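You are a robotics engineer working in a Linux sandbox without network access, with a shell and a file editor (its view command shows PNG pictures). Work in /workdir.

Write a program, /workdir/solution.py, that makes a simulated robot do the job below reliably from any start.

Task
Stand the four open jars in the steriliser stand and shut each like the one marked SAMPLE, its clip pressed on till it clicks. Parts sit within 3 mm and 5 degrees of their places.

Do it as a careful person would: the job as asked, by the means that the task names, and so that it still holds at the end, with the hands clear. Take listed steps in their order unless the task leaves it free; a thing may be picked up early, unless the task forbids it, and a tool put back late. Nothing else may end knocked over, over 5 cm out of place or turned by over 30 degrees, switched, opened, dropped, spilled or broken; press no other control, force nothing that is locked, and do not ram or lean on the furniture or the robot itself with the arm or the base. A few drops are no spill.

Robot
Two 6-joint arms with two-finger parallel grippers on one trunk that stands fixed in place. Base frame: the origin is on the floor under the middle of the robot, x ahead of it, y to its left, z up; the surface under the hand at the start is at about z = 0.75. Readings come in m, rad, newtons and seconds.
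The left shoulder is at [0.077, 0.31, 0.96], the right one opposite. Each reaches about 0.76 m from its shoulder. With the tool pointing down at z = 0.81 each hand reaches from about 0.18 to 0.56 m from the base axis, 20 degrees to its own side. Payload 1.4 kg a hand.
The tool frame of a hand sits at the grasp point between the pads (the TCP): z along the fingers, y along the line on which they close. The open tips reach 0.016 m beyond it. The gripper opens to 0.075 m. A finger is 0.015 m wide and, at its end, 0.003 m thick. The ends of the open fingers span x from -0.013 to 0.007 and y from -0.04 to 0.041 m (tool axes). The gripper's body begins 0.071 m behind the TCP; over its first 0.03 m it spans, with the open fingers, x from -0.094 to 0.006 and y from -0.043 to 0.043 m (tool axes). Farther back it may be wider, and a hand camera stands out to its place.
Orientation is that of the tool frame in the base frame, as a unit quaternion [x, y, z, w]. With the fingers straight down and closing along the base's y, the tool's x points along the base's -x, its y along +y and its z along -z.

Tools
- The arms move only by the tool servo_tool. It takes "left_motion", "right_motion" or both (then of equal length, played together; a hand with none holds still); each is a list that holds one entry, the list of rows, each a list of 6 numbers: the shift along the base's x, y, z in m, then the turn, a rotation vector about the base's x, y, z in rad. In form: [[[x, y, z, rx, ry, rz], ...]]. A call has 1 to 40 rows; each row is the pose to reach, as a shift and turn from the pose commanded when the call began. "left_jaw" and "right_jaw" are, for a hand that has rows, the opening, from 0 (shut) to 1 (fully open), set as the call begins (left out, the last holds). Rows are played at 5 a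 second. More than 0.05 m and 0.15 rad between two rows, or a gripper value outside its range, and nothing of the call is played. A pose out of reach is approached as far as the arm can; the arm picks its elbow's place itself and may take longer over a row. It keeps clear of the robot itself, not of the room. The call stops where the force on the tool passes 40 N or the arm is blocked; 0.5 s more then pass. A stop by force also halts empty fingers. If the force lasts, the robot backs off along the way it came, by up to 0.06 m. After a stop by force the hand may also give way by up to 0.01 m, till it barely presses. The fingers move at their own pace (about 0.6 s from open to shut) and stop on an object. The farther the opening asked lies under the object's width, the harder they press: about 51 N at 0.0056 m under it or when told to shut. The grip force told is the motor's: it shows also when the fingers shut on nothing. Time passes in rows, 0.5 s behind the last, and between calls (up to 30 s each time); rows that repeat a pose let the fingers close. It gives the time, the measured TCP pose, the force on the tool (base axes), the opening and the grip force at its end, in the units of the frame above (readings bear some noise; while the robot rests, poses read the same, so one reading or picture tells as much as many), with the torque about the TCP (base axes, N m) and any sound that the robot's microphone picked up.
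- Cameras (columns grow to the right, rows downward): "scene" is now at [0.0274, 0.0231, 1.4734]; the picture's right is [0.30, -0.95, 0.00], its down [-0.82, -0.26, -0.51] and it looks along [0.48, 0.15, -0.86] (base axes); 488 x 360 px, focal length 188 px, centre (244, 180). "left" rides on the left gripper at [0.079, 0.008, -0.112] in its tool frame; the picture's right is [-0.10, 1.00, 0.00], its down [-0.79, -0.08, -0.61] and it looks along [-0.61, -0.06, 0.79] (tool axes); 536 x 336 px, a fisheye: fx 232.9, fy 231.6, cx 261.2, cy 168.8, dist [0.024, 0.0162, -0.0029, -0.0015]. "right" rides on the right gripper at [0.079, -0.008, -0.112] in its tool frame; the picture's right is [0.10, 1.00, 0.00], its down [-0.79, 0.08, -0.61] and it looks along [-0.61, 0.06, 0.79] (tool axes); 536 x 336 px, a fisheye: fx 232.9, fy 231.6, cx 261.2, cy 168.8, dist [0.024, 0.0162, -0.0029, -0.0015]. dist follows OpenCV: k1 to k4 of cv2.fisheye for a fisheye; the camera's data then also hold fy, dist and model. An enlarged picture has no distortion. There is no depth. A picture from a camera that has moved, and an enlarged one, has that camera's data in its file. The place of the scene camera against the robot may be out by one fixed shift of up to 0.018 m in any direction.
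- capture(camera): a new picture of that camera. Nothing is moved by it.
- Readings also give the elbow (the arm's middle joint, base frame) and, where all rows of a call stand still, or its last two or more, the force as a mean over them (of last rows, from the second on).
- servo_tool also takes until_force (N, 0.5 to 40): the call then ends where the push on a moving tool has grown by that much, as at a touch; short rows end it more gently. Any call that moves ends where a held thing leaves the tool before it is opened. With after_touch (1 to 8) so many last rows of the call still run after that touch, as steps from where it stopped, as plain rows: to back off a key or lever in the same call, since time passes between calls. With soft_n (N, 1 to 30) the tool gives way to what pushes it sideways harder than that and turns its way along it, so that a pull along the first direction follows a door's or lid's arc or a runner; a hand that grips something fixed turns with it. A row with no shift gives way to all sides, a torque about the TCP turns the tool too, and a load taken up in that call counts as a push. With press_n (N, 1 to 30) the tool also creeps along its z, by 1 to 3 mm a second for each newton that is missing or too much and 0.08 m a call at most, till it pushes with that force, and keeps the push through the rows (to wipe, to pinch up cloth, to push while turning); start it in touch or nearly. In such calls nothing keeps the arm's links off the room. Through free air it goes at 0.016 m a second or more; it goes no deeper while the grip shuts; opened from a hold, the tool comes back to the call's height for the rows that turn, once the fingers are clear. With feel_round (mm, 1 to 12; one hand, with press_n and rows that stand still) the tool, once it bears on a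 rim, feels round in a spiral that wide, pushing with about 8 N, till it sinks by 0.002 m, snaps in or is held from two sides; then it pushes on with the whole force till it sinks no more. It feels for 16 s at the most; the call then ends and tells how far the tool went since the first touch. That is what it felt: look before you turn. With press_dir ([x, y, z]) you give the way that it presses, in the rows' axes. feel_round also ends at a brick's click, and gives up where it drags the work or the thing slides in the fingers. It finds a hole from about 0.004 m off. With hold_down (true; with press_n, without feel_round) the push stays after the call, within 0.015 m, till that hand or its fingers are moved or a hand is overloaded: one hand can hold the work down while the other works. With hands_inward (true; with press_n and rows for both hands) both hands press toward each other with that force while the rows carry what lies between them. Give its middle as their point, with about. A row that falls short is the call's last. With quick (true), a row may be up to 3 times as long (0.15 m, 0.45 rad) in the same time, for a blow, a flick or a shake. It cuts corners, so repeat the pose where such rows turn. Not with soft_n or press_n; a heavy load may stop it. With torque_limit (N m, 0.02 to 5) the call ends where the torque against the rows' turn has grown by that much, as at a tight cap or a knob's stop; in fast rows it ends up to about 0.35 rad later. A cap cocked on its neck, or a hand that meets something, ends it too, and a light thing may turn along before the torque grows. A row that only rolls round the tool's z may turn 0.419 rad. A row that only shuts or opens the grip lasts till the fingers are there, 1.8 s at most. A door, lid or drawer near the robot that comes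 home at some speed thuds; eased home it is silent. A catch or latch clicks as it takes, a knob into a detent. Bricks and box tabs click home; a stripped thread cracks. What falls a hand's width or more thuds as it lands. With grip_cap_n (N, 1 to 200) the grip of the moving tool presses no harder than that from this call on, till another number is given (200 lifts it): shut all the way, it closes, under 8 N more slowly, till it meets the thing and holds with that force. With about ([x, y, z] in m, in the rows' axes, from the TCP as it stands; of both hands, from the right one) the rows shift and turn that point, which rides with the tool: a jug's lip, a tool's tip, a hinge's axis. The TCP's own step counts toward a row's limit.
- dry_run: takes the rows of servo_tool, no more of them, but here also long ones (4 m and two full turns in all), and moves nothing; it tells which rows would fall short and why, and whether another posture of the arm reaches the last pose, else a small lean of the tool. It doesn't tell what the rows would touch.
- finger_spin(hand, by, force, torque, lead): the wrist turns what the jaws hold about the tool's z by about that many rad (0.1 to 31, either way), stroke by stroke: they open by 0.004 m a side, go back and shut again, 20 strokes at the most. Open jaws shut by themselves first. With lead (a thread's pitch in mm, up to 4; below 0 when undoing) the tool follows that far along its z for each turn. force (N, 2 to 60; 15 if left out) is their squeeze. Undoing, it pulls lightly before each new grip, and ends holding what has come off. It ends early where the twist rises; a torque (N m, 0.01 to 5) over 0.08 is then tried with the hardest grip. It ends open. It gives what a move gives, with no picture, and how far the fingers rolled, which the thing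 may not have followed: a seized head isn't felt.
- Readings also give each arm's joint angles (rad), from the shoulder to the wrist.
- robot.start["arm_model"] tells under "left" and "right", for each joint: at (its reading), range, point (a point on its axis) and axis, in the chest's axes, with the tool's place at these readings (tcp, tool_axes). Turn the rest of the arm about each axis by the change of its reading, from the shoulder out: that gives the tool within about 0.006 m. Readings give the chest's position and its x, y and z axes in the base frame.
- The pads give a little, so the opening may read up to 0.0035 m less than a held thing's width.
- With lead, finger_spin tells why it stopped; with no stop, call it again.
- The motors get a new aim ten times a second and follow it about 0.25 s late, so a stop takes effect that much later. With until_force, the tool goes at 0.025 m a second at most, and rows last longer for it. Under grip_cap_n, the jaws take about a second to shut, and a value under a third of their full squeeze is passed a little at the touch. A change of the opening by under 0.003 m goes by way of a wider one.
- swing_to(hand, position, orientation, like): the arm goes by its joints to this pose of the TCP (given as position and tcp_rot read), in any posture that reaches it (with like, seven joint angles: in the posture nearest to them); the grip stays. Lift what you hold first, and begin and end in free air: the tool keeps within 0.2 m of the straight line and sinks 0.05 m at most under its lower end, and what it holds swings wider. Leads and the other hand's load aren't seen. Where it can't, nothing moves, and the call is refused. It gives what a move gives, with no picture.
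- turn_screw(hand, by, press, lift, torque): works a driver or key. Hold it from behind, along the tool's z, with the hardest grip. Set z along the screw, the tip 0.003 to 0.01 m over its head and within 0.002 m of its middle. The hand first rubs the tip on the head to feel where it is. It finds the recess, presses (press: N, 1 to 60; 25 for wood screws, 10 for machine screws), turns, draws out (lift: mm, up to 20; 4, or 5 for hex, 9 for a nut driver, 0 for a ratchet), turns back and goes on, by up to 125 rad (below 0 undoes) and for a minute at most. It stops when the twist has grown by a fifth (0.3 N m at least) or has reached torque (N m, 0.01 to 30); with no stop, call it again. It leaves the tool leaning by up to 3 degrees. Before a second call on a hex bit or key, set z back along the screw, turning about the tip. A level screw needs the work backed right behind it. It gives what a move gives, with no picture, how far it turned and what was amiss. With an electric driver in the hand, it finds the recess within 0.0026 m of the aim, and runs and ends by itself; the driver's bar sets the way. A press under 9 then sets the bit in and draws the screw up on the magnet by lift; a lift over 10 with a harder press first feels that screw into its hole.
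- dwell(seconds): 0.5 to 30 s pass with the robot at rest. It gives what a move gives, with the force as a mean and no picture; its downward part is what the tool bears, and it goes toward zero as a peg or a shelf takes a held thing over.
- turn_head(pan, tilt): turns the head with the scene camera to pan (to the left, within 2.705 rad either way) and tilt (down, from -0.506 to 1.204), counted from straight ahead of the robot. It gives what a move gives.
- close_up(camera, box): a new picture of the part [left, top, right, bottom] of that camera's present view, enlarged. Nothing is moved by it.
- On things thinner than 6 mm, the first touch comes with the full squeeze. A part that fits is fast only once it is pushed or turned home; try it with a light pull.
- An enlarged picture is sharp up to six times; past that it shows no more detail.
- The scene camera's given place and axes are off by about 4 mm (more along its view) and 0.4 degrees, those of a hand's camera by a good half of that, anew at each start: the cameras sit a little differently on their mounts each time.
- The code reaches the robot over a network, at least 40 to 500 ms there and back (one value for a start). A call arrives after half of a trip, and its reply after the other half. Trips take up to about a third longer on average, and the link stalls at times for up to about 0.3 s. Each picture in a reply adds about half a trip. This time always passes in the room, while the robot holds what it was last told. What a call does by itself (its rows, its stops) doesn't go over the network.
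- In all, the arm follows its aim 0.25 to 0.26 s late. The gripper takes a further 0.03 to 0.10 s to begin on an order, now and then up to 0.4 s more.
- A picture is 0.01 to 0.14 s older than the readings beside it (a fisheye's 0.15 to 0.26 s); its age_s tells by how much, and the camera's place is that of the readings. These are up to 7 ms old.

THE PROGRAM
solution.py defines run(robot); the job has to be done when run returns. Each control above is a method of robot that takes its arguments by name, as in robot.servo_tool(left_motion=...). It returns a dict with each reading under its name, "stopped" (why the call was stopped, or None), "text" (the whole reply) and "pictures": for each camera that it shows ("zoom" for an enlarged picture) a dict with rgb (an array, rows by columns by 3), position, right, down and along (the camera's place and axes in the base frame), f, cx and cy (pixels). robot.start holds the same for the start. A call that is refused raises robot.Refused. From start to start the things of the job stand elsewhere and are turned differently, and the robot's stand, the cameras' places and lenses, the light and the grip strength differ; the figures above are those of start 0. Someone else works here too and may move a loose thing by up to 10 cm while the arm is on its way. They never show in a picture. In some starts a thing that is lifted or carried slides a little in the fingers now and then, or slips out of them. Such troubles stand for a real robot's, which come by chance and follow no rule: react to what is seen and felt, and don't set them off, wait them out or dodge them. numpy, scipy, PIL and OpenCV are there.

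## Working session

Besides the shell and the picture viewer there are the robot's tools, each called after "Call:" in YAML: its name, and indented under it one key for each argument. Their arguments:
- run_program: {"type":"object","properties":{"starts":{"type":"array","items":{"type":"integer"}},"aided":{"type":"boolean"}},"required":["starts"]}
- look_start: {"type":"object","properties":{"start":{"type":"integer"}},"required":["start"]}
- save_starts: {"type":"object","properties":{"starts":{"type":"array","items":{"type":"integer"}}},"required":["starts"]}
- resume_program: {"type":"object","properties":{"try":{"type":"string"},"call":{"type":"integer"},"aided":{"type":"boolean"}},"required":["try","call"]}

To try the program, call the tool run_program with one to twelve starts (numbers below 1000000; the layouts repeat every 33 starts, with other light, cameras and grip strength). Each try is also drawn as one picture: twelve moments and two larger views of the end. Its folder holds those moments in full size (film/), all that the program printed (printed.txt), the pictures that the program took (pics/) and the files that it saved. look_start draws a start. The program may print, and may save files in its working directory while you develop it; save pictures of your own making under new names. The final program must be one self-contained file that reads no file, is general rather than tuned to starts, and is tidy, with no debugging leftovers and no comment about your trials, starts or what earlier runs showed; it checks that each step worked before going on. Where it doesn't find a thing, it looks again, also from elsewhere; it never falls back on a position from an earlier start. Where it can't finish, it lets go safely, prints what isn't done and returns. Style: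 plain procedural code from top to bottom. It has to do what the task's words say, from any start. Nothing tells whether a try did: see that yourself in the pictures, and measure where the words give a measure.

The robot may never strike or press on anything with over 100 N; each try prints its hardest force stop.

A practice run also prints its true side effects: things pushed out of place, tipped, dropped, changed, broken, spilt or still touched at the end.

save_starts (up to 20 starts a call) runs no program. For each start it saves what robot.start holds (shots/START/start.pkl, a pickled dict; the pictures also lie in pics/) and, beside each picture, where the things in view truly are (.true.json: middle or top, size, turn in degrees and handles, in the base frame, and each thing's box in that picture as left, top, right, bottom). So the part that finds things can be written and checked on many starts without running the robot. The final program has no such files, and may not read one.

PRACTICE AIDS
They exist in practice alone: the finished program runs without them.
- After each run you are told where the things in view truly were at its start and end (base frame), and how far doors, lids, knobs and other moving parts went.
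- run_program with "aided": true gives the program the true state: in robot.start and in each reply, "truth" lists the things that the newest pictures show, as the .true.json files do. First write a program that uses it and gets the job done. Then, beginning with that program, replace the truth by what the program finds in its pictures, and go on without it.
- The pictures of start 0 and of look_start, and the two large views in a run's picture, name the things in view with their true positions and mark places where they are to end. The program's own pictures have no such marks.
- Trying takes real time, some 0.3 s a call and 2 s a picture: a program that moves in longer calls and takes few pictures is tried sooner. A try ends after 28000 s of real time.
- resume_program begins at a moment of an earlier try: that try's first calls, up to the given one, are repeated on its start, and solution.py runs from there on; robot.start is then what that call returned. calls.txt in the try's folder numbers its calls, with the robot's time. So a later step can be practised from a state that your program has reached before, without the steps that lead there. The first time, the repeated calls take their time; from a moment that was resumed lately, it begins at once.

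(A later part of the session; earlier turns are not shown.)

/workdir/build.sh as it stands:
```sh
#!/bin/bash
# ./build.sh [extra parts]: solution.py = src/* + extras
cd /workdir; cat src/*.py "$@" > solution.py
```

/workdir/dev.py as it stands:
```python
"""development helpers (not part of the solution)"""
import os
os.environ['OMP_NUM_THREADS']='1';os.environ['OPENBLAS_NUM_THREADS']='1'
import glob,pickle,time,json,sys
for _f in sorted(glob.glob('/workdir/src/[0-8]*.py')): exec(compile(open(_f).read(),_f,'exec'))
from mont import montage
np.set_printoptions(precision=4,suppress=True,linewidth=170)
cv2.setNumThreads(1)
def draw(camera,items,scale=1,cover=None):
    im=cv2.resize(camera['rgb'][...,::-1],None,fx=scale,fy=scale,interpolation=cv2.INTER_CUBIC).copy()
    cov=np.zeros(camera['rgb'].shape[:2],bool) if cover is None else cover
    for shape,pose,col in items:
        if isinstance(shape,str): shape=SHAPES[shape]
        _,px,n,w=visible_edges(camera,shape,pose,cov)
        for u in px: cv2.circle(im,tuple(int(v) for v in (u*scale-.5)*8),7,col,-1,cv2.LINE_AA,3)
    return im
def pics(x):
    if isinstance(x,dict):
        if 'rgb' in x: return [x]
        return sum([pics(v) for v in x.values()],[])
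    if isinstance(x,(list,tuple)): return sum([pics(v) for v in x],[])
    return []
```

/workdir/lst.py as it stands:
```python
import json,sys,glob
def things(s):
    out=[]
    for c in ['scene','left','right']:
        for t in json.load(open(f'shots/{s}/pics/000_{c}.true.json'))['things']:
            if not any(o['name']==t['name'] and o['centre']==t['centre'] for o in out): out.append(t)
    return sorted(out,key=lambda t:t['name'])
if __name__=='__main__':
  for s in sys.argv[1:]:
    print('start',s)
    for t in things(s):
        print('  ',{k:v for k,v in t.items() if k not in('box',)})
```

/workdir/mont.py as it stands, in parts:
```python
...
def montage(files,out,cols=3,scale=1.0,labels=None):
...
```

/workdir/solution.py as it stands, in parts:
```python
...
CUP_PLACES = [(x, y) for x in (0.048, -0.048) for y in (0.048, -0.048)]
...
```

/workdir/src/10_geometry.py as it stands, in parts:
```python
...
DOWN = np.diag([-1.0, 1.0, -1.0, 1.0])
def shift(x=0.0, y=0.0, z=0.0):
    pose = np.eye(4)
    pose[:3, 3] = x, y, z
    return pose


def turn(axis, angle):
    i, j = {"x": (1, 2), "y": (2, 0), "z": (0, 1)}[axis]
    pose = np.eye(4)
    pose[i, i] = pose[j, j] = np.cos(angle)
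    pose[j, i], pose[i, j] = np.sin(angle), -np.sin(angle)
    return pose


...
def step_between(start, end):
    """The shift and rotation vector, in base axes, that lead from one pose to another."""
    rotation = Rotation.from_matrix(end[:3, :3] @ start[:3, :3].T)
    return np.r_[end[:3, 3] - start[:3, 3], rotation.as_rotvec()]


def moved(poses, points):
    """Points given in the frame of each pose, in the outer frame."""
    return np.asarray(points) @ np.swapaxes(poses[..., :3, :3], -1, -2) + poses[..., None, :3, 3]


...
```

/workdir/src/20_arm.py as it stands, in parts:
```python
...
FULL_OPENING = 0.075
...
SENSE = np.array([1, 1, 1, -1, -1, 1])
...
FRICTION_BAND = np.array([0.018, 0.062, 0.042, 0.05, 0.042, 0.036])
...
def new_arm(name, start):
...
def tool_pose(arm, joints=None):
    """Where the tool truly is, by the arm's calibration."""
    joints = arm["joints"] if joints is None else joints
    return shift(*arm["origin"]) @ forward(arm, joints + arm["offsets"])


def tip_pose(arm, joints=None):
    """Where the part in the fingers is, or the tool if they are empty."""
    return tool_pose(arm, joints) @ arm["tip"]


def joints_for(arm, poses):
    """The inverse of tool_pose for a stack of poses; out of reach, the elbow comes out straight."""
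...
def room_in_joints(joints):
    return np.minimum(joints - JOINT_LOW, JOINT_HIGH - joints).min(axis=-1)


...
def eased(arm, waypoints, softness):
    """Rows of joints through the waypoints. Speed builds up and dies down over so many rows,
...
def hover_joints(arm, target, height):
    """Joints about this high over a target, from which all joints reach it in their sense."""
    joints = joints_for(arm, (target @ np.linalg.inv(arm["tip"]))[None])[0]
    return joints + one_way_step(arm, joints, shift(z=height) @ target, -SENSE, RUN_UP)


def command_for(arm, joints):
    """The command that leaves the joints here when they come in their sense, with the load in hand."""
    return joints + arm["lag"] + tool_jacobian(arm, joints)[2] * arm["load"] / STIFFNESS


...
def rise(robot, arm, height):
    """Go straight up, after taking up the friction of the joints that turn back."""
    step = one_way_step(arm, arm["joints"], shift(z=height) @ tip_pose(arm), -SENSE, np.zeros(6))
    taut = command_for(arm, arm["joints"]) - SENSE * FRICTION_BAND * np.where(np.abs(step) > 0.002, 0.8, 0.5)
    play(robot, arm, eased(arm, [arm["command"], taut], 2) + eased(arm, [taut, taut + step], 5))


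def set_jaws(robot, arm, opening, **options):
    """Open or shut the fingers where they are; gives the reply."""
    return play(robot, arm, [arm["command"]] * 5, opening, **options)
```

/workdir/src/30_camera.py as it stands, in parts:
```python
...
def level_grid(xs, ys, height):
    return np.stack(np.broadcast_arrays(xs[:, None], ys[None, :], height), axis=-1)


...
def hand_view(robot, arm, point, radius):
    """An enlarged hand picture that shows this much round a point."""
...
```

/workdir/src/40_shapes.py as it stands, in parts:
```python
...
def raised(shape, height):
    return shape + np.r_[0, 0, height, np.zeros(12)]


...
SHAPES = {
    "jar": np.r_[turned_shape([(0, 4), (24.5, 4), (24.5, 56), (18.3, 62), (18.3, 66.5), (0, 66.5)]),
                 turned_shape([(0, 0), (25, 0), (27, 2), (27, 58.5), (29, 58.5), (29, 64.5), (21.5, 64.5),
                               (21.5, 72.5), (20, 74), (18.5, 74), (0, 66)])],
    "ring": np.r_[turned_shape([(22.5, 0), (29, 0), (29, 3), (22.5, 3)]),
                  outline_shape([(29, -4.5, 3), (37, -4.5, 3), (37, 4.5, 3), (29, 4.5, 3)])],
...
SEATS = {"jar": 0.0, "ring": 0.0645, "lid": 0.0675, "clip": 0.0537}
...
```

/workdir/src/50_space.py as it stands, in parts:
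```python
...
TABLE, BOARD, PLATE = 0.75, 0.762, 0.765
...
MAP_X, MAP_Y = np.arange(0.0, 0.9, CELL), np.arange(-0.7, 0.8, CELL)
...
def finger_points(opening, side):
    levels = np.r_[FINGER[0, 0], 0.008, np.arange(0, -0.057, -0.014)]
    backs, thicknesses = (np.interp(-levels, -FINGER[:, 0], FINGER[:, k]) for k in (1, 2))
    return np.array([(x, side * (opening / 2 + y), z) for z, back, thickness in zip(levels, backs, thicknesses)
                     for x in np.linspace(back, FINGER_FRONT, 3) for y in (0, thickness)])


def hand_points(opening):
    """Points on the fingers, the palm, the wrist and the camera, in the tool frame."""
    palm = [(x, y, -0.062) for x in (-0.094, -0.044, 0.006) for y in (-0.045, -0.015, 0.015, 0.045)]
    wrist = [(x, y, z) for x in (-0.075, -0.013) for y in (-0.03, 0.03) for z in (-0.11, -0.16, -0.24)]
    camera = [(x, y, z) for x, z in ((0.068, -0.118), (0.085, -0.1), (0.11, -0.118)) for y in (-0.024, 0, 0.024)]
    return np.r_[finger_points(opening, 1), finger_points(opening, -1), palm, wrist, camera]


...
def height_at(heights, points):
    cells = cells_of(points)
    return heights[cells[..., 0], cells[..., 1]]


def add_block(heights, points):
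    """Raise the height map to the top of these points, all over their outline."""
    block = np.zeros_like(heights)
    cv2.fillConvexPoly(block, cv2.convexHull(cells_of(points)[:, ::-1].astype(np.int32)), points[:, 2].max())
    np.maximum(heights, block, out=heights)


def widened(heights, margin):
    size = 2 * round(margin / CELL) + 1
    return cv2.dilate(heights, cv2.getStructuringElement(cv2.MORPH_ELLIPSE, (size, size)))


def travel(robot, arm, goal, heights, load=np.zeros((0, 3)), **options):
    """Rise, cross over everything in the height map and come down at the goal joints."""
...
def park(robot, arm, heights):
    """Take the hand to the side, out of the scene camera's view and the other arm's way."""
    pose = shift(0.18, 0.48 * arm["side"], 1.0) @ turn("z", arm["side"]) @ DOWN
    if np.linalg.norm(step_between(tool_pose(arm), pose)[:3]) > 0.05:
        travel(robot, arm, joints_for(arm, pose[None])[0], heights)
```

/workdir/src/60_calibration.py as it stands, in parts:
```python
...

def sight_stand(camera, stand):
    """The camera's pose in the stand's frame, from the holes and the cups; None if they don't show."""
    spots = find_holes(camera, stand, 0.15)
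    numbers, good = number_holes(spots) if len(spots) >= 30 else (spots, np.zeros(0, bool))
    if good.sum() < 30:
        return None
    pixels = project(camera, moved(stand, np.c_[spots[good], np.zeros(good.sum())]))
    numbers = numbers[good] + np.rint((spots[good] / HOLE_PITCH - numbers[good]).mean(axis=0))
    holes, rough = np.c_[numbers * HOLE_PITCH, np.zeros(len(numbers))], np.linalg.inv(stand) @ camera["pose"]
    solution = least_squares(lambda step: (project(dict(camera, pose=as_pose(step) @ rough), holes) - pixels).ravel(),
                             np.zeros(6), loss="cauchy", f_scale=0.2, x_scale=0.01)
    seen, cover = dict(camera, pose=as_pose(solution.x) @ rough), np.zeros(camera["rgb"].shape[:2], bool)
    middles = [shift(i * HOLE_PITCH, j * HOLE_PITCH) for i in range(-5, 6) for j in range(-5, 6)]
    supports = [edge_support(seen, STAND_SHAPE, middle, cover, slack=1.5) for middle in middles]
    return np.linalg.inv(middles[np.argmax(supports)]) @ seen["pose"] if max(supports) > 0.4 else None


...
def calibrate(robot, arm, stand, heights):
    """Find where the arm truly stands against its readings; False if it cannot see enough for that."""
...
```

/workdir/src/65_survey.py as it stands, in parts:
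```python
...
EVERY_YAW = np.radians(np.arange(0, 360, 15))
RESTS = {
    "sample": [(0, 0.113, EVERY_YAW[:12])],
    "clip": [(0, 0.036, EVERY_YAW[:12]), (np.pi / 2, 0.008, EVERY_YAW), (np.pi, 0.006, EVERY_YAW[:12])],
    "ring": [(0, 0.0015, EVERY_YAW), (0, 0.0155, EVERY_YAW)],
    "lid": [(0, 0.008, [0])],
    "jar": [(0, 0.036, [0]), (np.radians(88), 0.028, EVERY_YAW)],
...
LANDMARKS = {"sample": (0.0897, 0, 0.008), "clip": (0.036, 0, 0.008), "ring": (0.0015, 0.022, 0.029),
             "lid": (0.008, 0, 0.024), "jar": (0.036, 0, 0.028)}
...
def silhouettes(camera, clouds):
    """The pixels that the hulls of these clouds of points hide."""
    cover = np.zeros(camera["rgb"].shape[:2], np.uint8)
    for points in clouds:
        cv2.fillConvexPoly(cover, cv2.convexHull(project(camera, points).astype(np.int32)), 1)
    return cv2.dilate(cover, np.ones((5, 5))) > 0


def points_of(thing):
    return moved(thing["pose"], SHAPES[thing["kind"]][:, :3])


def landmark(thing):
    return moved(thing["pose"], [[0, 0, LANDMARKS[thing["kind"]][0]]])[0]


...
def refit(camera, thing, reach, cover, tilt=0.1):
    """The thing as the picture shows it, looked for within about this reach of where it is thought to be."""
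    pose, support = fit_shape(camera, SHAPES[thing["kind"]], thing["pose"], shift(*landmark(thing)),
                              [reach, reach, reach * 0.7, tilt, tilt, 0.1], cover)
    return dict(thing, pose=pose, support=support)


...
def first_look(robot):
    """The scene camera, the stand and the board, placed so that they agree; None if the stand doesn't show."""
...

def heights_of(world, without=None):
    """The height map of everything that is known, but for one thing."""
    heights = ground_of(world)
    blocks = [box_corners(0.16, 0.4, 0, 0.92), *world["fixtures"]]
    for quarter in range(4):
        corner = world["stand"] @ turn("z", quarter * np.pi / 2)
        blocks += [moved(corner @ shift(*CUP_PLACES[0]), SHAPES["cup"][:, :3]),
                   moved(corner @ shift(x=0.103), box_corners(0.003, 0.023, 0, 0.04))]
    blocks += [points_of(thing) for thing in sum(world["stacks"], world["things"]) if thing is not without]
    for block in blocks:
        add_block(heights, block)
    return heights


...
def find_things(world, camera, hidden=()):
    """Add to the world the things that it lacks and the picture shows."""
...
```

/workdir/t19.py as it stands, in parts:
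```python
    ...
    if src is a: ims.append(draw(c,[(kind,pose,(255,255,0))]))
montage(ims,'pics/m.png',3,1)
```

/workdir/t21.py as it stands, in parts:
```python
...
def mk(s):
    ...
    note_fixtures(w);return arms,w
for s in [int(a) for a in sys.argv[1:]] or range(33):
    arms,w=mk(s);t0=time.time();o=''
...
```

```bash
cd /workdir && cat > src/70_plan.py <<'E'
# ---------------------------------------------------------------- choosing holds

HOVER = 0.04
EXTRA_MOVE = 4.0


def holds(height, depth, width, leans, spins=EVERY_YAW, slews=(0,), cost=0.0):
    """Ways to hold a part: the fingers meet it at this height and this far beyond the TCP.
    Each has the tool's pose in the part's frame for all the spins that come to the same.
    A light part may be taken askew by one of the slews; the fingers turn it square as they shut."""
    return [{"height": height, "width": width, "cost": cost, "opening": min(width + 0.02, FULL_OPENING),
             "slews": np.radians(slews),
             "tools": np.array([shift(z=height) @ turn("z", spin) @ turn("y", -lean) @ DOWN @ shift(z=-depth)
                                for spin in spins])}
            for lean in np.radians(leans)]


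LEANS = [*range(-30, 40, 5), *range(40, 66, 2)]
HOLDS = {
    "jar": holds(0.0605, 0.007, 0.058, LEANS) + holds(0.036, 0.004, 0.054, range(-140, 141, 10), cost=1),
    "ring": holds(0.0015, 0.011, 0.058, LEANS),
    "lid": holds(0.0095, 0.010, 0.058, LEANS),
    "clip": (holds(0.0385, 0.010, 0.016, LEANS, (0, np.pi), (0, -15, 15, -30, 30))
             + holds(0.037, 0.010, 0.015, LEANS, (np.pi / 2, -np.pi / 2), (0, -15, 15, -30, 30), cost=0.5)
             + holds(0.018, 0.008, 0.0634, range(-180, 180, 10), (0, np.pi), (0, -15, 15), cost=2)),
}


def margins_of(heights):
    """The height map widened by the room that a hand must have, and by the room that it should have."""
    return widened(heights, 0.004), widened(heights, 0.012)


def tool_costs(arm, tools, opening, margins):
    """How awkward each pose of the tool is; infinite where it is out of reach or the hand would hit something."""
    costs = np.full(len(tools), np.inf)
    near = np.linalg.norm(tools[:, :2, 3] - arm["base"][:2], axis=1) < 0.75
    chosen = np.flatnonzero(near & (tools[:, 2, 2] < -0.4))
    if len(chosen) == 0:
        return costs
    joints = joints_for(arm, tools[chosen])
    room = np.minimum(room_in_joints(joints), room_in_joints(joints_for(arm, shift(z=HOVER) @ tools[chosen])))
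    chosen, joints, room = chosen[room > 0.06], joints[room > 0.06], room[room > 0.06]
    line_of_sight = np.outer([0.3, 0.5, 0.7], arm["mount"][:3, 3])
    hand = np.r_[hand_points(opening), line_of_sight]
    points = moved(tools[chosen], hand)
    tight, loose = (points[..., 2] - height_at(heights, points) for heights in margins)
    cramped = (loose < np.clip(-hand[:, 2] * 0.2, -0.002, 0.012)).any(axis=1)
    lean = np.arccos(np.clip(-tools[chosen, 2, 2], -1, 1))
    awkward = (lean / 0.6)**2 + (joints[:, 4] / 0.7)**2 + (joints[:, 5] / 1.3)**2 + np.maximum(0.25 - room, 0) * 10
    costs[chosen] = np.where(tight[:, :-len(line_of_sight)].min(axis=1) > -0.002, awkward + 2 * cramped, np.inf)
    return costs


def cost_table(arms, kind, poses, margins):
    """The least cost for each of these poses of a part (rows) with each arm and hold (columns)."""
    return np.array([tool_costs(arm, (poses[:, None] @ hold["tools"]).reshape(-1, 4, 4), hold["opening"], margins)
                     .reshape(len(poses), len(hold["tools"])).min(axis=1) + hold["cost"] / 2
                     for arm in arms for hold in HOLDS[kind]]).T


def best_grip(arm, hold, pose, margins):
    """The cost of taking a part with this hold, the tool's pose for it, and the part's pose in the fingers."""
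    slewed = np.array([pose @ turn("z", slew) for slew in hold["slews"]])
    tools = slewed[:, None] @ hold["tools"]
    costs = tool_costs(arm, tools.reshape(-1, 4, 4), hold["opening"], margins).reshape(len(slewed), -1)
    costs += hold["cost"] / 2 + (hold["slews"][:, None] / 0.3)**2
    slew, spin = np.unravel_index(np.argmin(costs), costs.shape)
    return costs[slew, spin], tools[slew, spin], np.linalg.inv(hold["tools"][spin])


def taking_costs(arms, thing, margins):
    return np.array([best_grip(arm, hold, thing["pose"], margins)[0] for arm in arms for hold in HOLDS[thing["kind"]]])


def resting_poses(world, thing, heights):
    """Poses on free spots of the board in which a part can wait for another hold or the other hand."""
    kind = thing["kind"]
    spots = moved(world["board"], level_grid(np.arange(-0.12, 0.13, 0.03), np.arange(-0.36, 0.37, 0.03), 0.0))
    spots = spots[height_at(widened(heights, 0.05), spots) < BOARD + 0.001]
    rests = RESTS[kind][:2 if thing["pose"][2, 2] < 0.7 and kind in ("jar", "clip") else 1]
    return np.array([shift(*spot) @ shift(z=height) @ turn("z", yaw) @ turn("y", tilt) @ shift(z=-LANDMARKS[kind][0])
                     for tilt, height, yaws in rests for yaw in (yaws[:1] if kind == "ring" else yaws)
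                     for spot in spots]).reshape(-1, 4, 4)


def first_move(arms, thing, taking, poses, table, onward, detours):
    """The first move on a thing's cheapest way. The table tells the costs of holding it at each pose,
    and onward what it costs to leave it there; so many times it may be put down on the way."""
    final = np.isfinite(onward)
    for _ in range(detours):
        onward = np.minimum(onward, (table + (table + onward[:, None]).min(axis=0)).min(axis=1) + EXTRA_MOVE)
    totals = taking + table + onward[:, None]
    row, column = np.unravel_index(np.argmin(totals), totals.shape)
    arm, hold = divmod(column, len(HOLDS[thing["kind"]]))
    return {"cost": totals[row, column], "least": taking.min(), "thing": thing, "arm": arms[arm],
            "hold": HOLDS[thing["kind"]][hold], "goal": poses[row], "final": final[row]}


def seat_poses(world, cup, kind):
    """The poses in which the next part may sit on a stack; a clip keeps clear of the ring's tab."""
    stack = world["stacks"][cup]
    seat = shift(*(stack[0]["pose"] if stack else world["stand"] @ shift(*CUP_PLACES[cup]))[:2, 3], PLATE + SEATS[kind])
    poses = np.array([seat @ turn("z", yaw) for yaw in (EVERY_YAW[:12] if kind == "clip" else [0])])
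    return poses[np.abs(poses[:, :3, 1] @ stack[1]["pose"][:3, 0]) < 0.8] if kind == "clip" else poses


def plan_seating(arms, world, cup, kind):
    """The next move that brings a part of this kind to this cup; None if there is no way."""
    seats = seat_poses(world, cup, kind)
    seating = 1.5 * cost_table(arms, kind, seats, margins_of(heights_of(world, world["stacks"][cup])))
    for detours in (0, 3):
        moves = []
        for thing in [thing for thing in world["things"] if thing["kind"] == kind]:
            heights = heights_of(world, [thing])
            margins = margins_of(heights)
            rests = resting_poses(world, thing, heights) if detours else seats[:0]
            table = np.r_[seating, cost_table(arms, kind, rests, margins)]
            onward = np.r_[np.zeros(len(seats)), np.full(len(rests), np.inf)]
            moves.append(first_move(arms, thing, taking_costs(arms, thing, margins), np.r_[seats, rests], table,
                                    onward, detours))
        moves = [move for move in moves if np.isfinite(move["cost"])]
        move = min(moves, key=lambda move: move["cost"] - move["least"], default=None)
        if move and move["cost"] - move["least"] < seating.min() + EXTRA_MOVE:
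            break
    return move


def with_full_stacks(world, heights):
    heights = heights.copy()
    for place in CUP_PLACES:
        add_block(heights, moved(world["stand"] @ shift(*place), SHAPES["sample"][:, :3]))
    return heights


def plan_fetching(arms, world, thing):
    """The next move that brings a thing to a free spot where the hands get at it well; None if there is none."""
    heights = heights_of(world, [thing])
    margins, rests = margins_of(with_full_stacks(world, heights)), resting_poses(world, thing, heights)
    rests = rests[np.linalg.norm(rests[:, :2, 3] - thing["pose"][:2, 3], axis=1) > 0.07]
    if len(rests) == 0:
        return None
    table = cost_table(arms, thing["kind"], rests, margins)
    onward = np.minimum(table.reshape(len(rests), len(arms), -1).min(axis=2), EXTRA_MOVE).sum(axis=1)
    onward[rests[:, 2, 2] < 0.7] = np.inf
    move = first_move(arms, thing, taking_costs(arms, thing, margins_of(heights)), rests, table, onward, 3)
    return dict(move, final=False) if np.isfinite(move["cost"]) else None


def will_be_shut_in(arms, world, thing):
    """Whether the jars in the stand will make it much harder to get at a thing than it is before."""
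    heights = heights_of(world, world["things"])
    now, later = (taking_costs(arms, thing, margins_of(map_)).min() for map_ in (heights, with_full_stacks(world, heights)))
    return later > now + 2.5


E
python3 - <<'E'
p='/workdir/src/65_survey.py';s=open(p).read()
s=s.replace('''def heights_of(world, without=None):
    """The height map of everything that is known, but for one thing."""''','''def heights_of(world, without=()):
    """The height map of everything that is known, but for these things."""''')
s=s.replace('''for thing in sum(world["stacks"], world["things"]) if thing is not without]''','''for thing in sum(world["stacks"], world["things"])
               if not any(thing is other for other in without)]''')
open(p,'w').write(s)
p='/workdir/t21.py';s=open(p).read()
a=s.index("for s in [int(a)")
s=s[:a]+'''def lab(m):
    tz=m['hold']['tools'][0]
    return '%s%d'%(m['arm']['name'][0].upper(),round(np.degrees(np.arctan2(tz[0,2] if abs(tz[1,2])<1e-6 else tz[1,2],-tz[2,2]))))
def nm(t): return '%s%d/%d'%(t['kind'][0],t['pose'][0,3]*100,t['pose'][1,3]*100)
if __name__=='__main__':
  for s in [int(a) for a in sys.argv[1:]] or range(33):
    arms,w=mk(s);t0=time.time();o=''
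    cups=[w['stand']@shift(*p) for p in CUP_PLACES]
    order=np.argsort([-min(np.linalg.norm(c[:2,3]-a['base'][:2]) for a in arms) for c in cups])
    for it in range(8):
        ms=[(t,plan_fetching(arms,w,t)) for t in w['things'] if t['kind']!='sample' and will_be_shut_in(arms,w,t)]
        ok=[m for t,m in ms if m]
        if not ok: o+=''.join('NOFETCH(%s) '%nm(t) for t,m in ms);break
        m=min(ok,key=lambda m:m['cost']);o+='%s:%s>%d/%d '%(nm(m['thing']),lab(m),*(m['goal'][:2,3]*100));m['thing']['pose']=m['goal']
    for kind in SEATS:
        o+=' '+kind[0].upper()+':'
        for i in order:
            for it in range(5):
                cand=[t for t in w['things'] if t['kind']==kind]
                if not cand or len(w['stacks'][i])!=list(SEATS).index(kind): break
                m=plan_seating(arms,w,i,kind)
                if m is None: o+='FAIL(%s)'%','.join(map(nm,cand));break
                th=m['thing'];th['pose']=m['goal']
                o+=lab(m)+('(%.0f) '%m['cost'] if m['final'] else '>')
                if m['final']:
                    w['things']=[t for t in w['things'] if t is not th];w['stacks'][i].append(th);break
    print(s,o,'%.0fs'%(time.time()-t0),flush=True)
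'''
open(p,'w').write(s)
E
(python3 t21.py 0 2 4 6 8 10 12 14 16 18 20 22 24 26 28 30 32 > /tmp/a.txt &  python3 t21.py 1 3 5 7 9 11 13 15 17 19 21 23 25 27 29 31 > /tmp/b.txt; wait); sort -n /tmp/a.txt /tmp/b.txt | sed 's/([0-4]) / /g'
```

```text
0 c63/7:L-70>38/-5  J:L10 L5 L0 L30  R:L10 L5 L0 L20  L:L10 L30 R35(5) L40  C:L15 L46(7) R58(6)  16s
1 j69/5:L50>35/-8  J:L30 L20 L10 L10  R:L30 L20 L10 L5  L:L30 L20 R15 FAIL(l69/-2) C:R35 R46(6) R15  7s
2  J:L10 L5 L25 L130>R46(6)  R:L10 L5 L0 L20  L:L10 L5 L20 L35  C:L15 L35 R42  16s
3  J:L5 L15 L-5 L-5  R:L5 L0 L0 L0  L:L10 L20 R15 R25  C:R25 R35 R10  5s
4  J:L20 L10 R5 L30  R:L20 L10 L5 L0  L:R25 R35 R10 L-5  C:L20 R35 R-130>R58(6)  11s
5  J:L30 L20 L10 L40  R:L30 L20 L10 L5  L:L30 L25 R15 L40  C:R40 R44 R15  4s
6  J:L15 L5 L30 L110>L52(5)  R:L20 L10 L5 L-5  L:R10 L10 R0 L-10  C:R20 R25 R0  17s
7  J:L20 L15 L40 L42  R:L20 L15 L5 L30  L:L20 L15 L5 L30  C:L20 L40(6) R44(6)  4s
8 c64/3:L40>36/1  J:L10 L5 L0 L25  R:L10 L5 L0 L20  L:L10 L5 L15 R44  C:L15 L10 R25  6s
9 c66/14:L48>35/0  J:L25 L15 L5 L42  R:L25 L15 L10 L0  L:L25 L20 R25 R35  C:L25 L20 R48(8)  6s
10  J:L20 L10 L40 L130>R50(5)  R:L20 L10 L5 L0  L:R20 L25 R10 R35  C:R20 R42(5) R50(6)  16s
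11  J:L20 L15 L35 FAIL(j68/14) R:L20 L15 L5  L:L20 L15 L10  C:L20 L30 R35  8s
12 c71/14:L60>40/-1  J:L30 L25 L10 L50(5)  R:L30 L25 L10 L40  L:L30 L25 L15 FAIL(l73/-15) C:L30 L25 FAIL(c74/4) 9s
13  J:L50(5) L35 R20 L15  R:L44(6) L35 L30 L20  L:R40 L35 R20 R35  C:R40 L40(5) R20  4s
14  J:L20 L15 L25 L40  R:L20 L15 L5 L25  L:L20 L15 L20 FAIL(l69/2) C:L20 L30 R52(9)  5s
15  J:L10 L5 L0 L15  R:L10 L5 L0 L25  L:L10 L5 L15 L20  C:L35 L42(5) R40  4s
16  J:R10 L10 L10 L-5  R:L25 L10 L10 L-5  L:R15 R25 R-5 R-25  C:R15 R25 R5  5s
17  J:L10 L5 L0 L15  R:L15 L5 L0 L-5  L:R15 L20 R5 L-15(5)  C:R15 L10 R42(5)  4s
18  J:L5 L0 L0 L-5  R:L5 L0 L0 L0  L:L10 L5 R10 L25  C:R25 L5 R10  4s
19  J:L10 L5 L0 L0  R:L15 L5 L0 L0  L:L15 L10 R15 R40  C:L20 L30 R20  4s
20  J:L30 L20 L10 L40  R:L30 L20 L15 L5  L:R30 L20 R15 L20  C:R30 R42(6) R15  4s
21  J:L5 L0 L0 L-5  R:L5 L0 L0 L0  L:R5 L10 L20 R-20  C:R10 L5 R15  4s
22  J:L10 L5 L0 L0  R:L10 L5 L0 L-5  L:L10 L5 R30 L-25  C:R15 R35 R5  4s
23  J:L10 L5 L-5 L110>L46(5)  R:L10 L5 L0 L0  L:L15 L20 R5 R15  C:R15 R30 FAIL(c54/-25)FAIL(c54/-25) 16s
24  J:L20 L10 L5 L30  R:L20 L10 L5 L0  L:R20 L10 R10 L25  C:R20 L15 R30  4s
25 c63/9:L35>33/6  J:L5 L5 L0 L0  R:L10 L5 L0 L25  L:L10 L5 L20 L40(5)  C:L10 L10 L0  6s
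26 c70/5:L50>37/2  J:L20 L15 L5 L40  R:L25 L15 L5 L30  L:L25 L20 L5 L35  C:L25 L46(5) R30  6s
27 c60/11:L40>30/-15  J:L15 L5 L0 L25  R:L15 L10 L0 L0  L:L15 L10 R15 R35  C:L15 L15 R15  7s
28  J:L5 L-5 L-5 L110>L48(5)  R:L5 L0 L0 L0  L:L15 L20 R30 L-25  C:R25 L30 R30  10s
29  J:L20 L10 L5 L0  R:L20 L10 L5 L0  L:L20 L15 R10 R44  C:L20 L40 R10  4s
30  J:L0 L0 L-5 L10  R:L0 L0 L0 L15  L:L0 L10 L5 L40  C:L20 L0 L10  4s
31  J:L20 L10 L5 L120>L58(5)  R:L20 L10 L5 L0  L:R25 L10 R10 R42  C:R25 L20 R10  16s
32 l25/16:L-10>25/7  J:L5 L-5 L20 L25  R:L5 L0 L0 L10  L:L5 L0 R15 FAIL(l21/-15) C:L25 L30 R30  7s
```

```bash
cd /workdir && ls runs/012_start0 runs/012_start0/pics | head -30; sed -n 1,14p runs/012_start0/calls.txt | cut -c1-200
```

```text
runs/012_start0:
calls.txt
film
film.png
log.pkl
pics
printed.txt
solution.py

runs/012_start0/pics:
000_left.json
000_left.png
000_right.json
000_right.png
000_scene.json
000_scene.png
006_scene.json
006_scene.png
007_zoom.json
007_zoom.png
008_zoom.json
008_zoom.png
009_zoom.json
009_zoom.png
010_zoom.json
010_zoom.png
011_zoom.json
011_zoom.png
012_zoom.json
012_zoom.png
1 5.2 s servo_tool
2 11.6 s servo_tool
3 13.1 s turn_head
4 13.6 s capture
5 14.2 s close_up
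6 14.9 s close_up
7 15.5 s close_up
8 16.1 s close_up
9 16.8 s close_up
10 17.4 s close_up
11 18.1 s close_up
12 24.7 s servo_tool
13 25.1 s close_up
14 26.1 s close_up
```

```bash
cd /workdir && cat > src/80_handle.py <<'E'
# ---------------------------------------------------------------- taking and putting down

WEIGHTS = {"jar": 1.5, "ring": 0.0, "lid": 0.3, "clip": 0.1}
# How far over its seat each part begins to slip over or into what is below it.
ENTRIES = {"jar": 0.022, "ring": 0.0095, "lid": 0.0065, "clip": 0.029}
LEAST_CLOSE_SUPPORT = {"jar": 0.3, "ring": 0.4, "lid": 0.3, "clip": 0.35}


def finger_clouds(arm):
    return [moved(tool_pose(arm), finger_points(arm["opening"], side)) for side in (1, -1)]


def look_at(robot, arm, thing, reach):
    """The thing as the hand camera sees it now; None if it isn't there."""
    camera = hand_view(robot, arm, landmark(thing), 0.05 + 2 * reach)
    seen = refit(camera, thing, reach, silhouettes(camera, finger_clouds(arm)))
    return seen if seen["support"] > LEAST_CLOSE_SUPPORT[thing["kind"]] else None


def is_near(pose, other, distance, angle):
    step = step_between(pose, other)
    return np.linalg.norm(step[:3]) < distance and np.linalg.norm(step[3:]) < angle


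def holding(arm, hold):
    return hold["width"] - 0.007 < arm["opening"] < hold["width"] + 0.005


def take(robot, world, arm, thing, hold):
    """Look at a thing from close by, grip it and lift it; False if it isn't in the fingers then."""
    margins = margins_of(heights_of(world, [thing]))
    for _ in range(3):
        cost, tool, in_hand = best_grip(arm, hold, thing["pose"], margins)
        if not np.isfinite(cost):
            return False
        hover = max(0.035, points_of(thing)[:, 2].max() - moved(tool, hand_points(0))[:, 2].min() + 0.018)
        if not travel(robot, arm, hover_joints(arm, tool, hover), heights_of(world), opening=hold["opening"]):
            return False
        seen = look_at(robot, arm, thing, 0.005)
        if seen is None:
            world["things"] = [other for other in world["things"] if other is not thing]
            return False
        planned, tool = tool, seen["pose"] @ np.linalg.inv(thing["pose"]) @ tool
        thing["pose"] = seen["pose"]
        if is_near(planned, tool, 0.004, 0.07):
            break
    miss = creep(robot, arm, tool, 0.0015)
    if np.linalg.norm(miss) < 0.005:
        set_jaws(robot, arm, hold["width"] - 0.002 if thing["kind"] == "ring" else 0)
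    if not holding(arm, hold):
        let_go(robot, arm, hold, hover)
        return False
    arm["tip"], arm["load"] = in_hand, WEIGHTS[thing["kind"]]
    rise(robot, arm, 0.03)
    return True


def let_go(robot, arm, hold, height):
    set_jaws(robot, arm, hold["opening"])
    arm["tip"], arm["load"] = np.eye(4), 0.0
    rise(robot, arm, height)


def held_part(camera, arm, kind, hold):
    """The pose of the part in the fingers, in the tool frame; None if the picture doesn't show it there."""
    tool = tool_pose(arm)
    frame = shift(*moved(tip_pose(arm), [[0, 0, hold["height"]]])[0] - tool[:3, 3]) @ tool
    pose, support = fit_shape(camera, SHAPES[kind], tip_pose(arm), frame, [0.003, 0.0006, 0.003, 0.03, 0.1, 0.03],
                              silhouettes(camera, finger_clouds(arm)))
    return np.linalg.inv(tool) @ pose if support > LEAST_CLOSE_SUPPORT[kind] else None


def stack_shape(stack):
    if not stack:
        return SHAPES["cup"]
    shape = np.concatenate([raised(SHAPES[part["kind"]], SEATS[part["kind"]]) for part in stack])
    return shape[(shape[:, 2] > ENTRIES["jar"]) & (np.hypot(shape[:, 0], shape[:, 1]) < 0.0292)]


def stack_axis(camera, stack, guess, clouds):
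    """Where the picture shows the foot of a stack's axis, or the middle of its empty cup; None if it doesn't."""
    foot = shift(*guess[:2, 3], PLATE)
    pose, support = fit_shape(camera, stack_shape(stack), foot, foot, [0.002, 0.002, 0.001, 0, 0, 0],
                              silhouettes(camera, clouds))
    return pose[:3, 3] if support > 0.3 else None


def press_home(robot, arm, seat):
    """Press harder and harder till the clip clicks; False if it doesn't."""
    for force in (5, 10, 15, 20, 25, 30):
        arm["load"] = -force
        reply = play(robot, arm, eased(arm, [arm["command"], command_for(arm, arm["joints"])], 4))
        if "click" in reply["text"] or reply["stopped"]:
            break
    arm["load"] = 0.0
    play(robot, arm, eased(arm, [arm["command"], command_for(arm, arm["joints"]) - SENSE * FRICTION_BAND / 2], 4))
    return "click" in reply["text"]


def put(robot, world, arm, thing, hold, goal, stack):
    """Carry the part to its goal, which is a seat on a stack or else on the board, and let go of it there."""
    kind, heights = thing["kind"], heights_of(world, [thing])
    margins = margins_of(heights_of(world, [thing, *(stack or [])]))
    goal = best_grip(arm, dict(hold, slews=np.zeros(1)), goal, margins)[1] @ arm["tip"]
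    entry = 0.0 if stack is None else ENTRIES[kind]
    hover = max(0.035, entry + 0.02)
    for _ in range(3):
        planned = goal @ np.linalg.inv(arm["tip"])
        travel(robot, arm, hover_joints(arm, goal, hover), heights, moved(arm["tip"], SHAPES[kind][::7, :3]))
        middle = (landmark(dict(thing, pose=tip_pose(arm))) + goal[:3, 3]) / 2
        camera = hand_view(robot, arm, middle, 0.07)
        in_hand = held_part(camera, arm, kind, hold) if holding(arm, hold) else None
        if in_hand is None:
            break
        arm["tip"] = in_hand
        if stack is not None:
            foot = stack_axis(camera, stack, goal, [*finger_clouds(arm), points_of(dict(thing, pose=tip_pose(arm)))])
            if foot is not None:
                goal = shift(*foot + [0, 0, SEATS[kind]] - goal[:3, 3]) @ goal
        if is_near(planned, goal @ np.linalg.inv(arm["tip"]), 0.004, 0.05):
            break
    if stack is not None:
        creep(robot, arm, shift(z=entry + 0.003) @ goal, 0.001)
    creep(robot, arm, shift(z=0.003) @ goal, 0.001, tries=4)
    creep(robot, arm, shift(z=-0.001) @ goal, 0.005, tries=2)
    if stack is not None and kind == "clip":
        press_home(robot, arm, goal)
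    thing["pose"] = tip_pose(arm)
    let_go(robot, arm, hold, 0.04)
    seen = look_at(robot, arm, thing, 0.003)
    if seen is not None:
        thing["pose"] = seen["pose"]
    step = step_between(goal, thing["pose"])
    return seen is not None and np.linalg.norm(step[:3]) < 0.003 and thing["pose"][2, 2] > np.cos(0.06)


E
cat > src/90_job.py <<'E'
# ---------------------------------------------------------------- the job

def survey(robot, world):
    """Check with the scene camera that the loose things are where they were, and look for those that aren't."""
    view = overview(robot, world["scene"])
    kept = []
    for thing in world["things"]:
        others = [points_of(other) for other in sum(world["stacks"], world["things"])
                  if other is not thing and other["pose"][0, 3] < thing["pose"][0, 3]]
        seen = refit(view, thing, 0.002, silhouettes(view, others), tilt=0.03)
        if thing["kind"] == "sample" or seen["support"] > 0.85 * LEAST_SUPPORT[thing["kind"]]:
            kept.append(thing)
    world["things"] = kept
    find_things(world, view)


def cups_in_order(arms, world):
    """The cups, the farthest first, so that no hand has to reach over a finished jar."""
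    places = moved(world["stand"], np.c_[CUP_PLACES, np.zeros(len(CUP_PLACES))])
    return np.argsort([-min(np.linalg.norm(place[:2] - arm["base"][:2]) for arm in arms) for place in places])


def next_move(arms, world):
    """The next move and the stack that it ends on, if it does; None if there is nothing that can be done."""
    if not any(world["stacks"]):
        moves = [plan_fetching(arms, world, thing) for thing in world["things"]
                 if thing["kind"] != "sample" and will_be_shut_in(arms, world, thing)]
        if any(moves):
            return dict(min(filter(None, moves), key=lambda move: move["cost"]), stack=None)
    for layer, kind in enumerate(SEATS):
        for cup in cups_in_order(arms, world):
            move = plan_seating(arms, world, cup, kind) if len(world["stacks"][cup]) == layer else None
            if move:
                return dict(move, stack=world["stacks"][cup] if move["final"] else None)
    return None


def carry_out(robot, world, move):
    arm, thing, stack = move["arm"], move["thing"], move["stack"]
    if take(robot, world, arm, thing, move["hold"]):
        if put(robot, world, arm, thing, move["hold"], move["goal"], stack) and stack is not None:
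            world["things"] = [other for other in world["things"] if other is not thing]
            stack.append(thing)
    park(robot, arm, heights_of(world))


def work(robot, arms, world):
    for _ in range(40):
        survey(robot, world)
        move = next_move(arms, world)
        if move is None:
            break
        carry_out(robot, world, move)


def run(robot):
    arms = [new_arm(name, robot.start) for name in ("left", "right")]
    unknown = np.full((len(MAP_X), len(MAP_Y)), 0.885, np.float32)
    for arm in arms:
        park(robot, arm, unknown)
    world = first_look(robot)
    for arm in arms:
        calibrate(robot, arm, world["stand"], unknown)
        park(robot, arm, unknown)
    work(robot, arms, world)
E
cat > exp/dbg.py <<'E'


# ======== development harness
import pickle,copy,traceback,time as _time,base64,zlib
LOG=[];_N=[0];_T=[0.0];LIMIT={'moves':99}
def _slim(x):
    if isinstance(x,dict):
        if 'rgb' in x: return {k:(np.zeros(v.shape[:2]+(0,),np.uint8) if k=='rgb' else _slim(v)) for k,v in x.items() if k!='log'}
        return {k:_slim(v) for k,v in x.items()}
    if isinstance(x,list): return [_slim(v) for v in x]
    return copy.deepcopy(x)
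def note(tag,**k): LOG.append(dict(k,tag=tag,n=_N[0],t=_T[0]))
def _flush(): pickle.dump(LOG,open('log.pkl','wb'))
class _Spy:
    def __init__(s,r): s.r=r;s.start=r.start;s.Refused=r.Refused
    def __getattr__(s,name):
        def f(**k):
            _N[0]+=1;rep=getattr(s.r,name)(**k)
            if 'time_s' in rep: _T[0]=rep['time_s']
            if name not in('close_up','capture'):
                txt=rep['text'];snd=[l for l in txt.split('\n') if any(w in l.lower() for w in('sound','click','thud','heard','crack'))]
                note('call',name=name,stopped=rep['stopped'],snd=snd,text=txt if rep['stopped'] or snd else None,r={q:rep[q] for q in rep if 'force' in q or 'width' in q},truth=rep.get('truth'))
            return rep
        return f
_close_up=close_up
def close_up(*a):
    c=_close_up(*a);c['n']=_N[0];c['name']=a[1]
    if a[1]!='scene': note('pic',cam={k:v for k,v in c.items() if k!='rgb'},png=cv2.imencode('.jpg',c['rgb'][...,::-1],[cv2.IMWRITE_JPEG_QUALITY,98,cv2.IMWRITE_JPEG_SAMPLING_FACTOR,cv2.IMWRITE_JPEG_SAMPLING_FACTOR_444])[1])
    return c
_overview=overview
def overview(*a):
    c=_overview(*a);note('view',cam={k:v for k,v in c.items() if k!='rgb'},png=cv2.imencode('.jpg',c['rgb'][...,::-1].astype(np.uint8),[cv2.IMWRITE_JPEG_QUALITY,97,cv2.IMWRITE_JPEG_SAMPLING_FACTOR,cv2.IMWRITE_JPEG_SAMPLING_FACTOR_444])[1]);return c
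_fit_shape=fit_shape
def fit_shape(camera,shape,guess,frame,spread,cover=None):
    pose,s=_fit_shape(camera,shape,guess,frame,spread,cover)
    if camera.get('name','scene')!='scene':
        kind=[k for k in SHAPES if SHAPES[k] is shape]
        note('fit',pic=camera['n'],kind=kind[0] if kind else None,shape=None if kind else shape.astype(np.float32),guess=guess,frame=frame,spread=spread,pose=pose,support=s,by=traceback.extract_stack()[-2].name,cover=None if cover is None else zlib.compress(np.packbits(cover).tobytes()))
    return pose,s
_play=play
def play(robot,arm,rows,opening=None,**o):
    r=_play(robot,arm,rows,opening,**o)
    note('play',arm=arm['name'],by=traceback.extract_stack()[-2].name,rows=len(rows),tip=tip_pose(arm),joints=arm['joints'].copy(),lag=arm['command']-arm['joints'],opening=arm['opening'],load=arm['load']);return r
_creep=creep
def creep(robot,arm,target,tolerance,tries=6):
    note('creep',target=target,tol=tolerance,start=step_between(tip_pose(arm),target));m=_creep(robot,arm,target,tolerance,tries);note('crept',miss=step_between(tip_pose(arm),target));return m
_take=take
def take(*a):
    r=_take(*a);note('took',ok=r,opening=a[2]['opening']);return r
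_put=put
def put(*a):
    r=_put(*a);note('put',ok=r,pose=a[3]['pose']);return r
_next_move=next_move
def next_move(arms,world):
    note('state',state=pickle.dumps(_slim([arms,world])));_flush()
    if LIMIT['moves']<=0: return None
    LIMIT['moves']-=1
    t=_time.process_time();m=_next_move(arms,world)
    if m: note('move',kind=m['thing']['kind'],arm=m['arm']['name'],pose=m['thing']['pose'].copy(),goal=m['goal'],final=m['stack'] is not None,cost=m['cost'],hold=m['hold']['tools'][0],cpu=_time.process_time()-t)
    return m
_run=run
def main(robot): _run(robot)
def run(robot):
    try: main(_Spy(robot))
    except Exception: print(traceback.format_exc()[-900:])
    finally: _flush()
E
cat > exp/one.py <<'E'
# one jar from bottom to top
def _next_move(arms,world):
    cup=cups_in_order(arms,world)[-1];st=world['stacks'][cup]
    if len(st)==4: return None
    m=plan_seating(arms,world,cup,list(SEATS)[len(st)])
    return m and dict(m,stack=st if m['final'] else None)
LIMIT['moves']=5
E
cat > rep.py <<'E'
"""rep.py RUN [from_move to_move] : what a logged try did"""
from dev import *
import zlib
def load(d): return pickle.load(open(f'/workdir/runs/{d}/log.pkl','rb'))
def cam_of(L,n,tag='pic'):
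    e=[e for e in L if e['tag']==tag and e['n']==n][0];return dict(e['cam'],rgb=cv2.imdecode(e['png'],1)[...,::-1].copy())
def cover_of(f,c): return np.zeros(c['rgb'].shape[:2],bool) if f['cover'] is None else np.unpackbits(np.frombuffer(zlib.decompress(f['cover']),np.uint8))[:c['rgb'].shape[0]*c['rgb'].shape[1]].reshape(c['rgb'].shape[:2]).astype(bool)
def mm(v): return '('+' '.join('%.1f'%(x*1e3) for x in v[:3])+('|'+' '.join('%.1f'%np.degrees(x) for x in v[3:]) if len(v)>3 else '')+')'
def lean(h): return np.degrees(np.arctan2(h[0,2] if abs(h[1,2])<1e-6 else h[1,2],-h[2,2]))
def show(d,ns,out='pics/m.png',cols=4,scale=.75,plain=False):
    L=load(d);ims=[]
    for n in ns:
        c=cam_of(L,n);im=c['rgb'][...,::-1].copy()
        for f,col in zip([] if plain else [e for e in L if e['tag']=='fit' and e['pic']==n],((255,255,0),(0,255,0),(255,0,255),(0,255,255))):
            im=draw(dict(c,rgb=im[...,::-1]),[(f['kind'] or f['shape'],f['pose'],col)],cover=cover_of(f,c))
        ims.append(im[::-1,::-1].copy())
    montage(ims,out,cols,scale,[str(n) for n in ns])
def report(d,a=0,b=99,plays=False):
    L=load(d);k=-1;line=''
    for e in L:
        t=e['tag']
        if t=='move': k+=1
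        if not a<=max(k,0)<=b: continue
        if t=='move': print('\n#%d n%d t%d %s %s %d° %s->%s %s cost %.1f cpu %.0f'%(k,e['n'],e['t'],e['kind'],e['arm'],lean(e['hold']),(e['pose'][:3,3]*1e3).round(),(e['goal'][:3,3]*1e3).round(),'SEAT' if e['final'] else 'rest',e['cost'],e['cpu']))
        elif t=='fit' and e['by']!='sight_stand': print('  fit%d %s %s %.2f %s'%(e['pic'],e['by'],e['kind'],e['support'],mm(step_between(e['guess'],e['pose']))))
        elif t=='creep': tg=e['target'];line='  creep '+mm(e['start'][:3])
        elif t=='play' and e['by']=='creep': line+=' '+mm(step_between(e['tip'],tg)[:3])
        elif t=='play' and (plays or e['by']=='press_home'): print('  play',e['n'],e['by'],e['rows'],mm(e['tip'][:3,3]),(e['lag']*1e3).round(),'w%.1f'%(e['opening']*1e3),e['load'])
        elif t=='crept': print(line,'rot',np.degrees(e['miss'][3:]).round(1))
        elif t=='call' and (e['stopped'] or e['snd']): print('  !!',e['n'],e['stopped'],e['snd'])
        elif t=='took': print('  took',e['ok'],'%.1f'%(e['opening']*1e3))
        elif t=='put': print('  put',e['ok'],mm(e['pose'][:3,3]))
if __name__=='__main__': report(sys.argv[1],*map(int,sys.argv[2:]))
E
cat mont.py; ./build.sh exp/dbg.py exp/one.py; python3 -c "import solution"
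```

```text
import sys, cv2, numpy as np
def montage(files,out,cols=3,scale=1.0,labels=None):
    ims=[cv2.imread(f) if isinstance(f,str) else f for f in files]
    ims=[cv2.resize(i,None,fx=scale,fy=scale,interpolation=cv2.INTER_CUBIC if scale>1 else cv2.INTER_AREA) for i in ims]
    h=max(i.shape[0] for i in ims);w=max(i.shape[1] for i in ims)
    rows=(len(ims)+cols-1)//cols
    M=np.zeros((h*rows,w*cols,3),np.uint8)
    for k,i in enumerate(ims):
        y,x=k//cols*h,k%cols*w
        M[y:y+i.shape[0],x:x+i.shape[1]]=i
        lab=labels[k] if labels else (files[k].split('/')[-1][:-4] if isinstance(files[k],str) else str(k))
        cv2.putText(M,lab,(x+3,y+14),0,.45,(0,255,255),1)
    cv2.imwrite(out,M)
if __name__=='__main__':
    montage(sys.argv[4:],sys.argv[1],int(sys.argv[2]),float(sys.argv[3]))
```

Call:
run_program:
  starts: [3]
  aided: true

```text
start 3: the program ran to its end; ended at 365 s after 165 calls; force stops 0; side effects: none; picture: runs/015_start3/film.png
truly, at the start (base frame, m): steriliser stand middle [0.406, 0.11, 0.783], turned -90.0 degrees; ratatouille jar middle [0.337, 0.285, 0.799], turned -94.0 degrees; orange rubber ring middle [0.274, 0.474, 0.777], turned 90.0 degrees; glass jar lid middle [0.342, -0.177, 0.769], turned -173.0 degrees; ratatouille jar middle [0.241, 0.288, 0.799], turned -6.0 degrees; orange rubber ring middle [0.348, 0.475, 0.777], turned 105.0 degrees; glass jar lid middle [0.249, -0.093, 0.769], turned 110.0 degrees; ratatouille jar middle [0.578, 0.218, 0.787], turned -115.0 degrees; orange rubber ring middle [0.422, 0.475, 0.777], turned 120.0 degrees; glass jar lid middle [0.581, -0.105, 0.757], turned 142.0 degrees; ratatouille jar middle [0.222, 0.121, 0.799], turned 28.0 degrees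; orange rubber ring middle [0.496, 0.475, 0.777], turned 135.0 degrees; glass jar lid middle [0.578, -0.206, 0.757], turned 180.0 degrees; steel spring clip middle [0.497, -0.071, 0.783], turned 119.0 degrees; steel spring clip middle [0.423, -0.138, 0.783], turned 82.0 degrees; steel spring clip middle [0.591, -0.013, 0.771], turned 121.0 degrees
truly, at the end (base frame, m): steriliser stand middle [0.406, 0.109, 0.783], turned -90.0 degrees; ratatouille jar middle [0.358, 0.156, 0.803], turned -125.0 degrees; orange rubber ring middle [0.274, 0.474, 0.777], turned 90.0 degrees; glass jar lid middle [0.342, -0.177, 0.769], turned -173.0 degrees; ratatouille jar middle [0.241, 0.288, 0.799], turned -6.0 degrees; orange rubber ring middle [0.349, 0.475, 0.777], turned 95.0 degrees; glass jar lid middle [0.359, 0.156, 0.84], turned 140.0 degrees; ratatouille jar middle [0.578, 0.218, 0.787], turned -115.0 degrees; orange rubber ring middle [0.358, 0.156, 0.831], turned 72.0 degrees; glass jar lid middle [0.581, -0.105, 0.757], turned 142.0 degrees; ratatouille jar middle [0.222, 0.121, 0.799], turned 28.0 degrees; orange rubber ring middle [0.496, 0.475, 0.777], turned 135.0 degrees; glass jar lid middle [0.578, -0.206, 0.757], turned 180.0 degrees; steel spring clip middle [0.497, -0.071, 0.783], turned 119.0 degrees; steel spring clip middle [0.423, -0.138, 0.783], turned 82.0 degrees; steel spring clip middle [0.591, -0.013, 0.771], turned 121.0 degrees
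```

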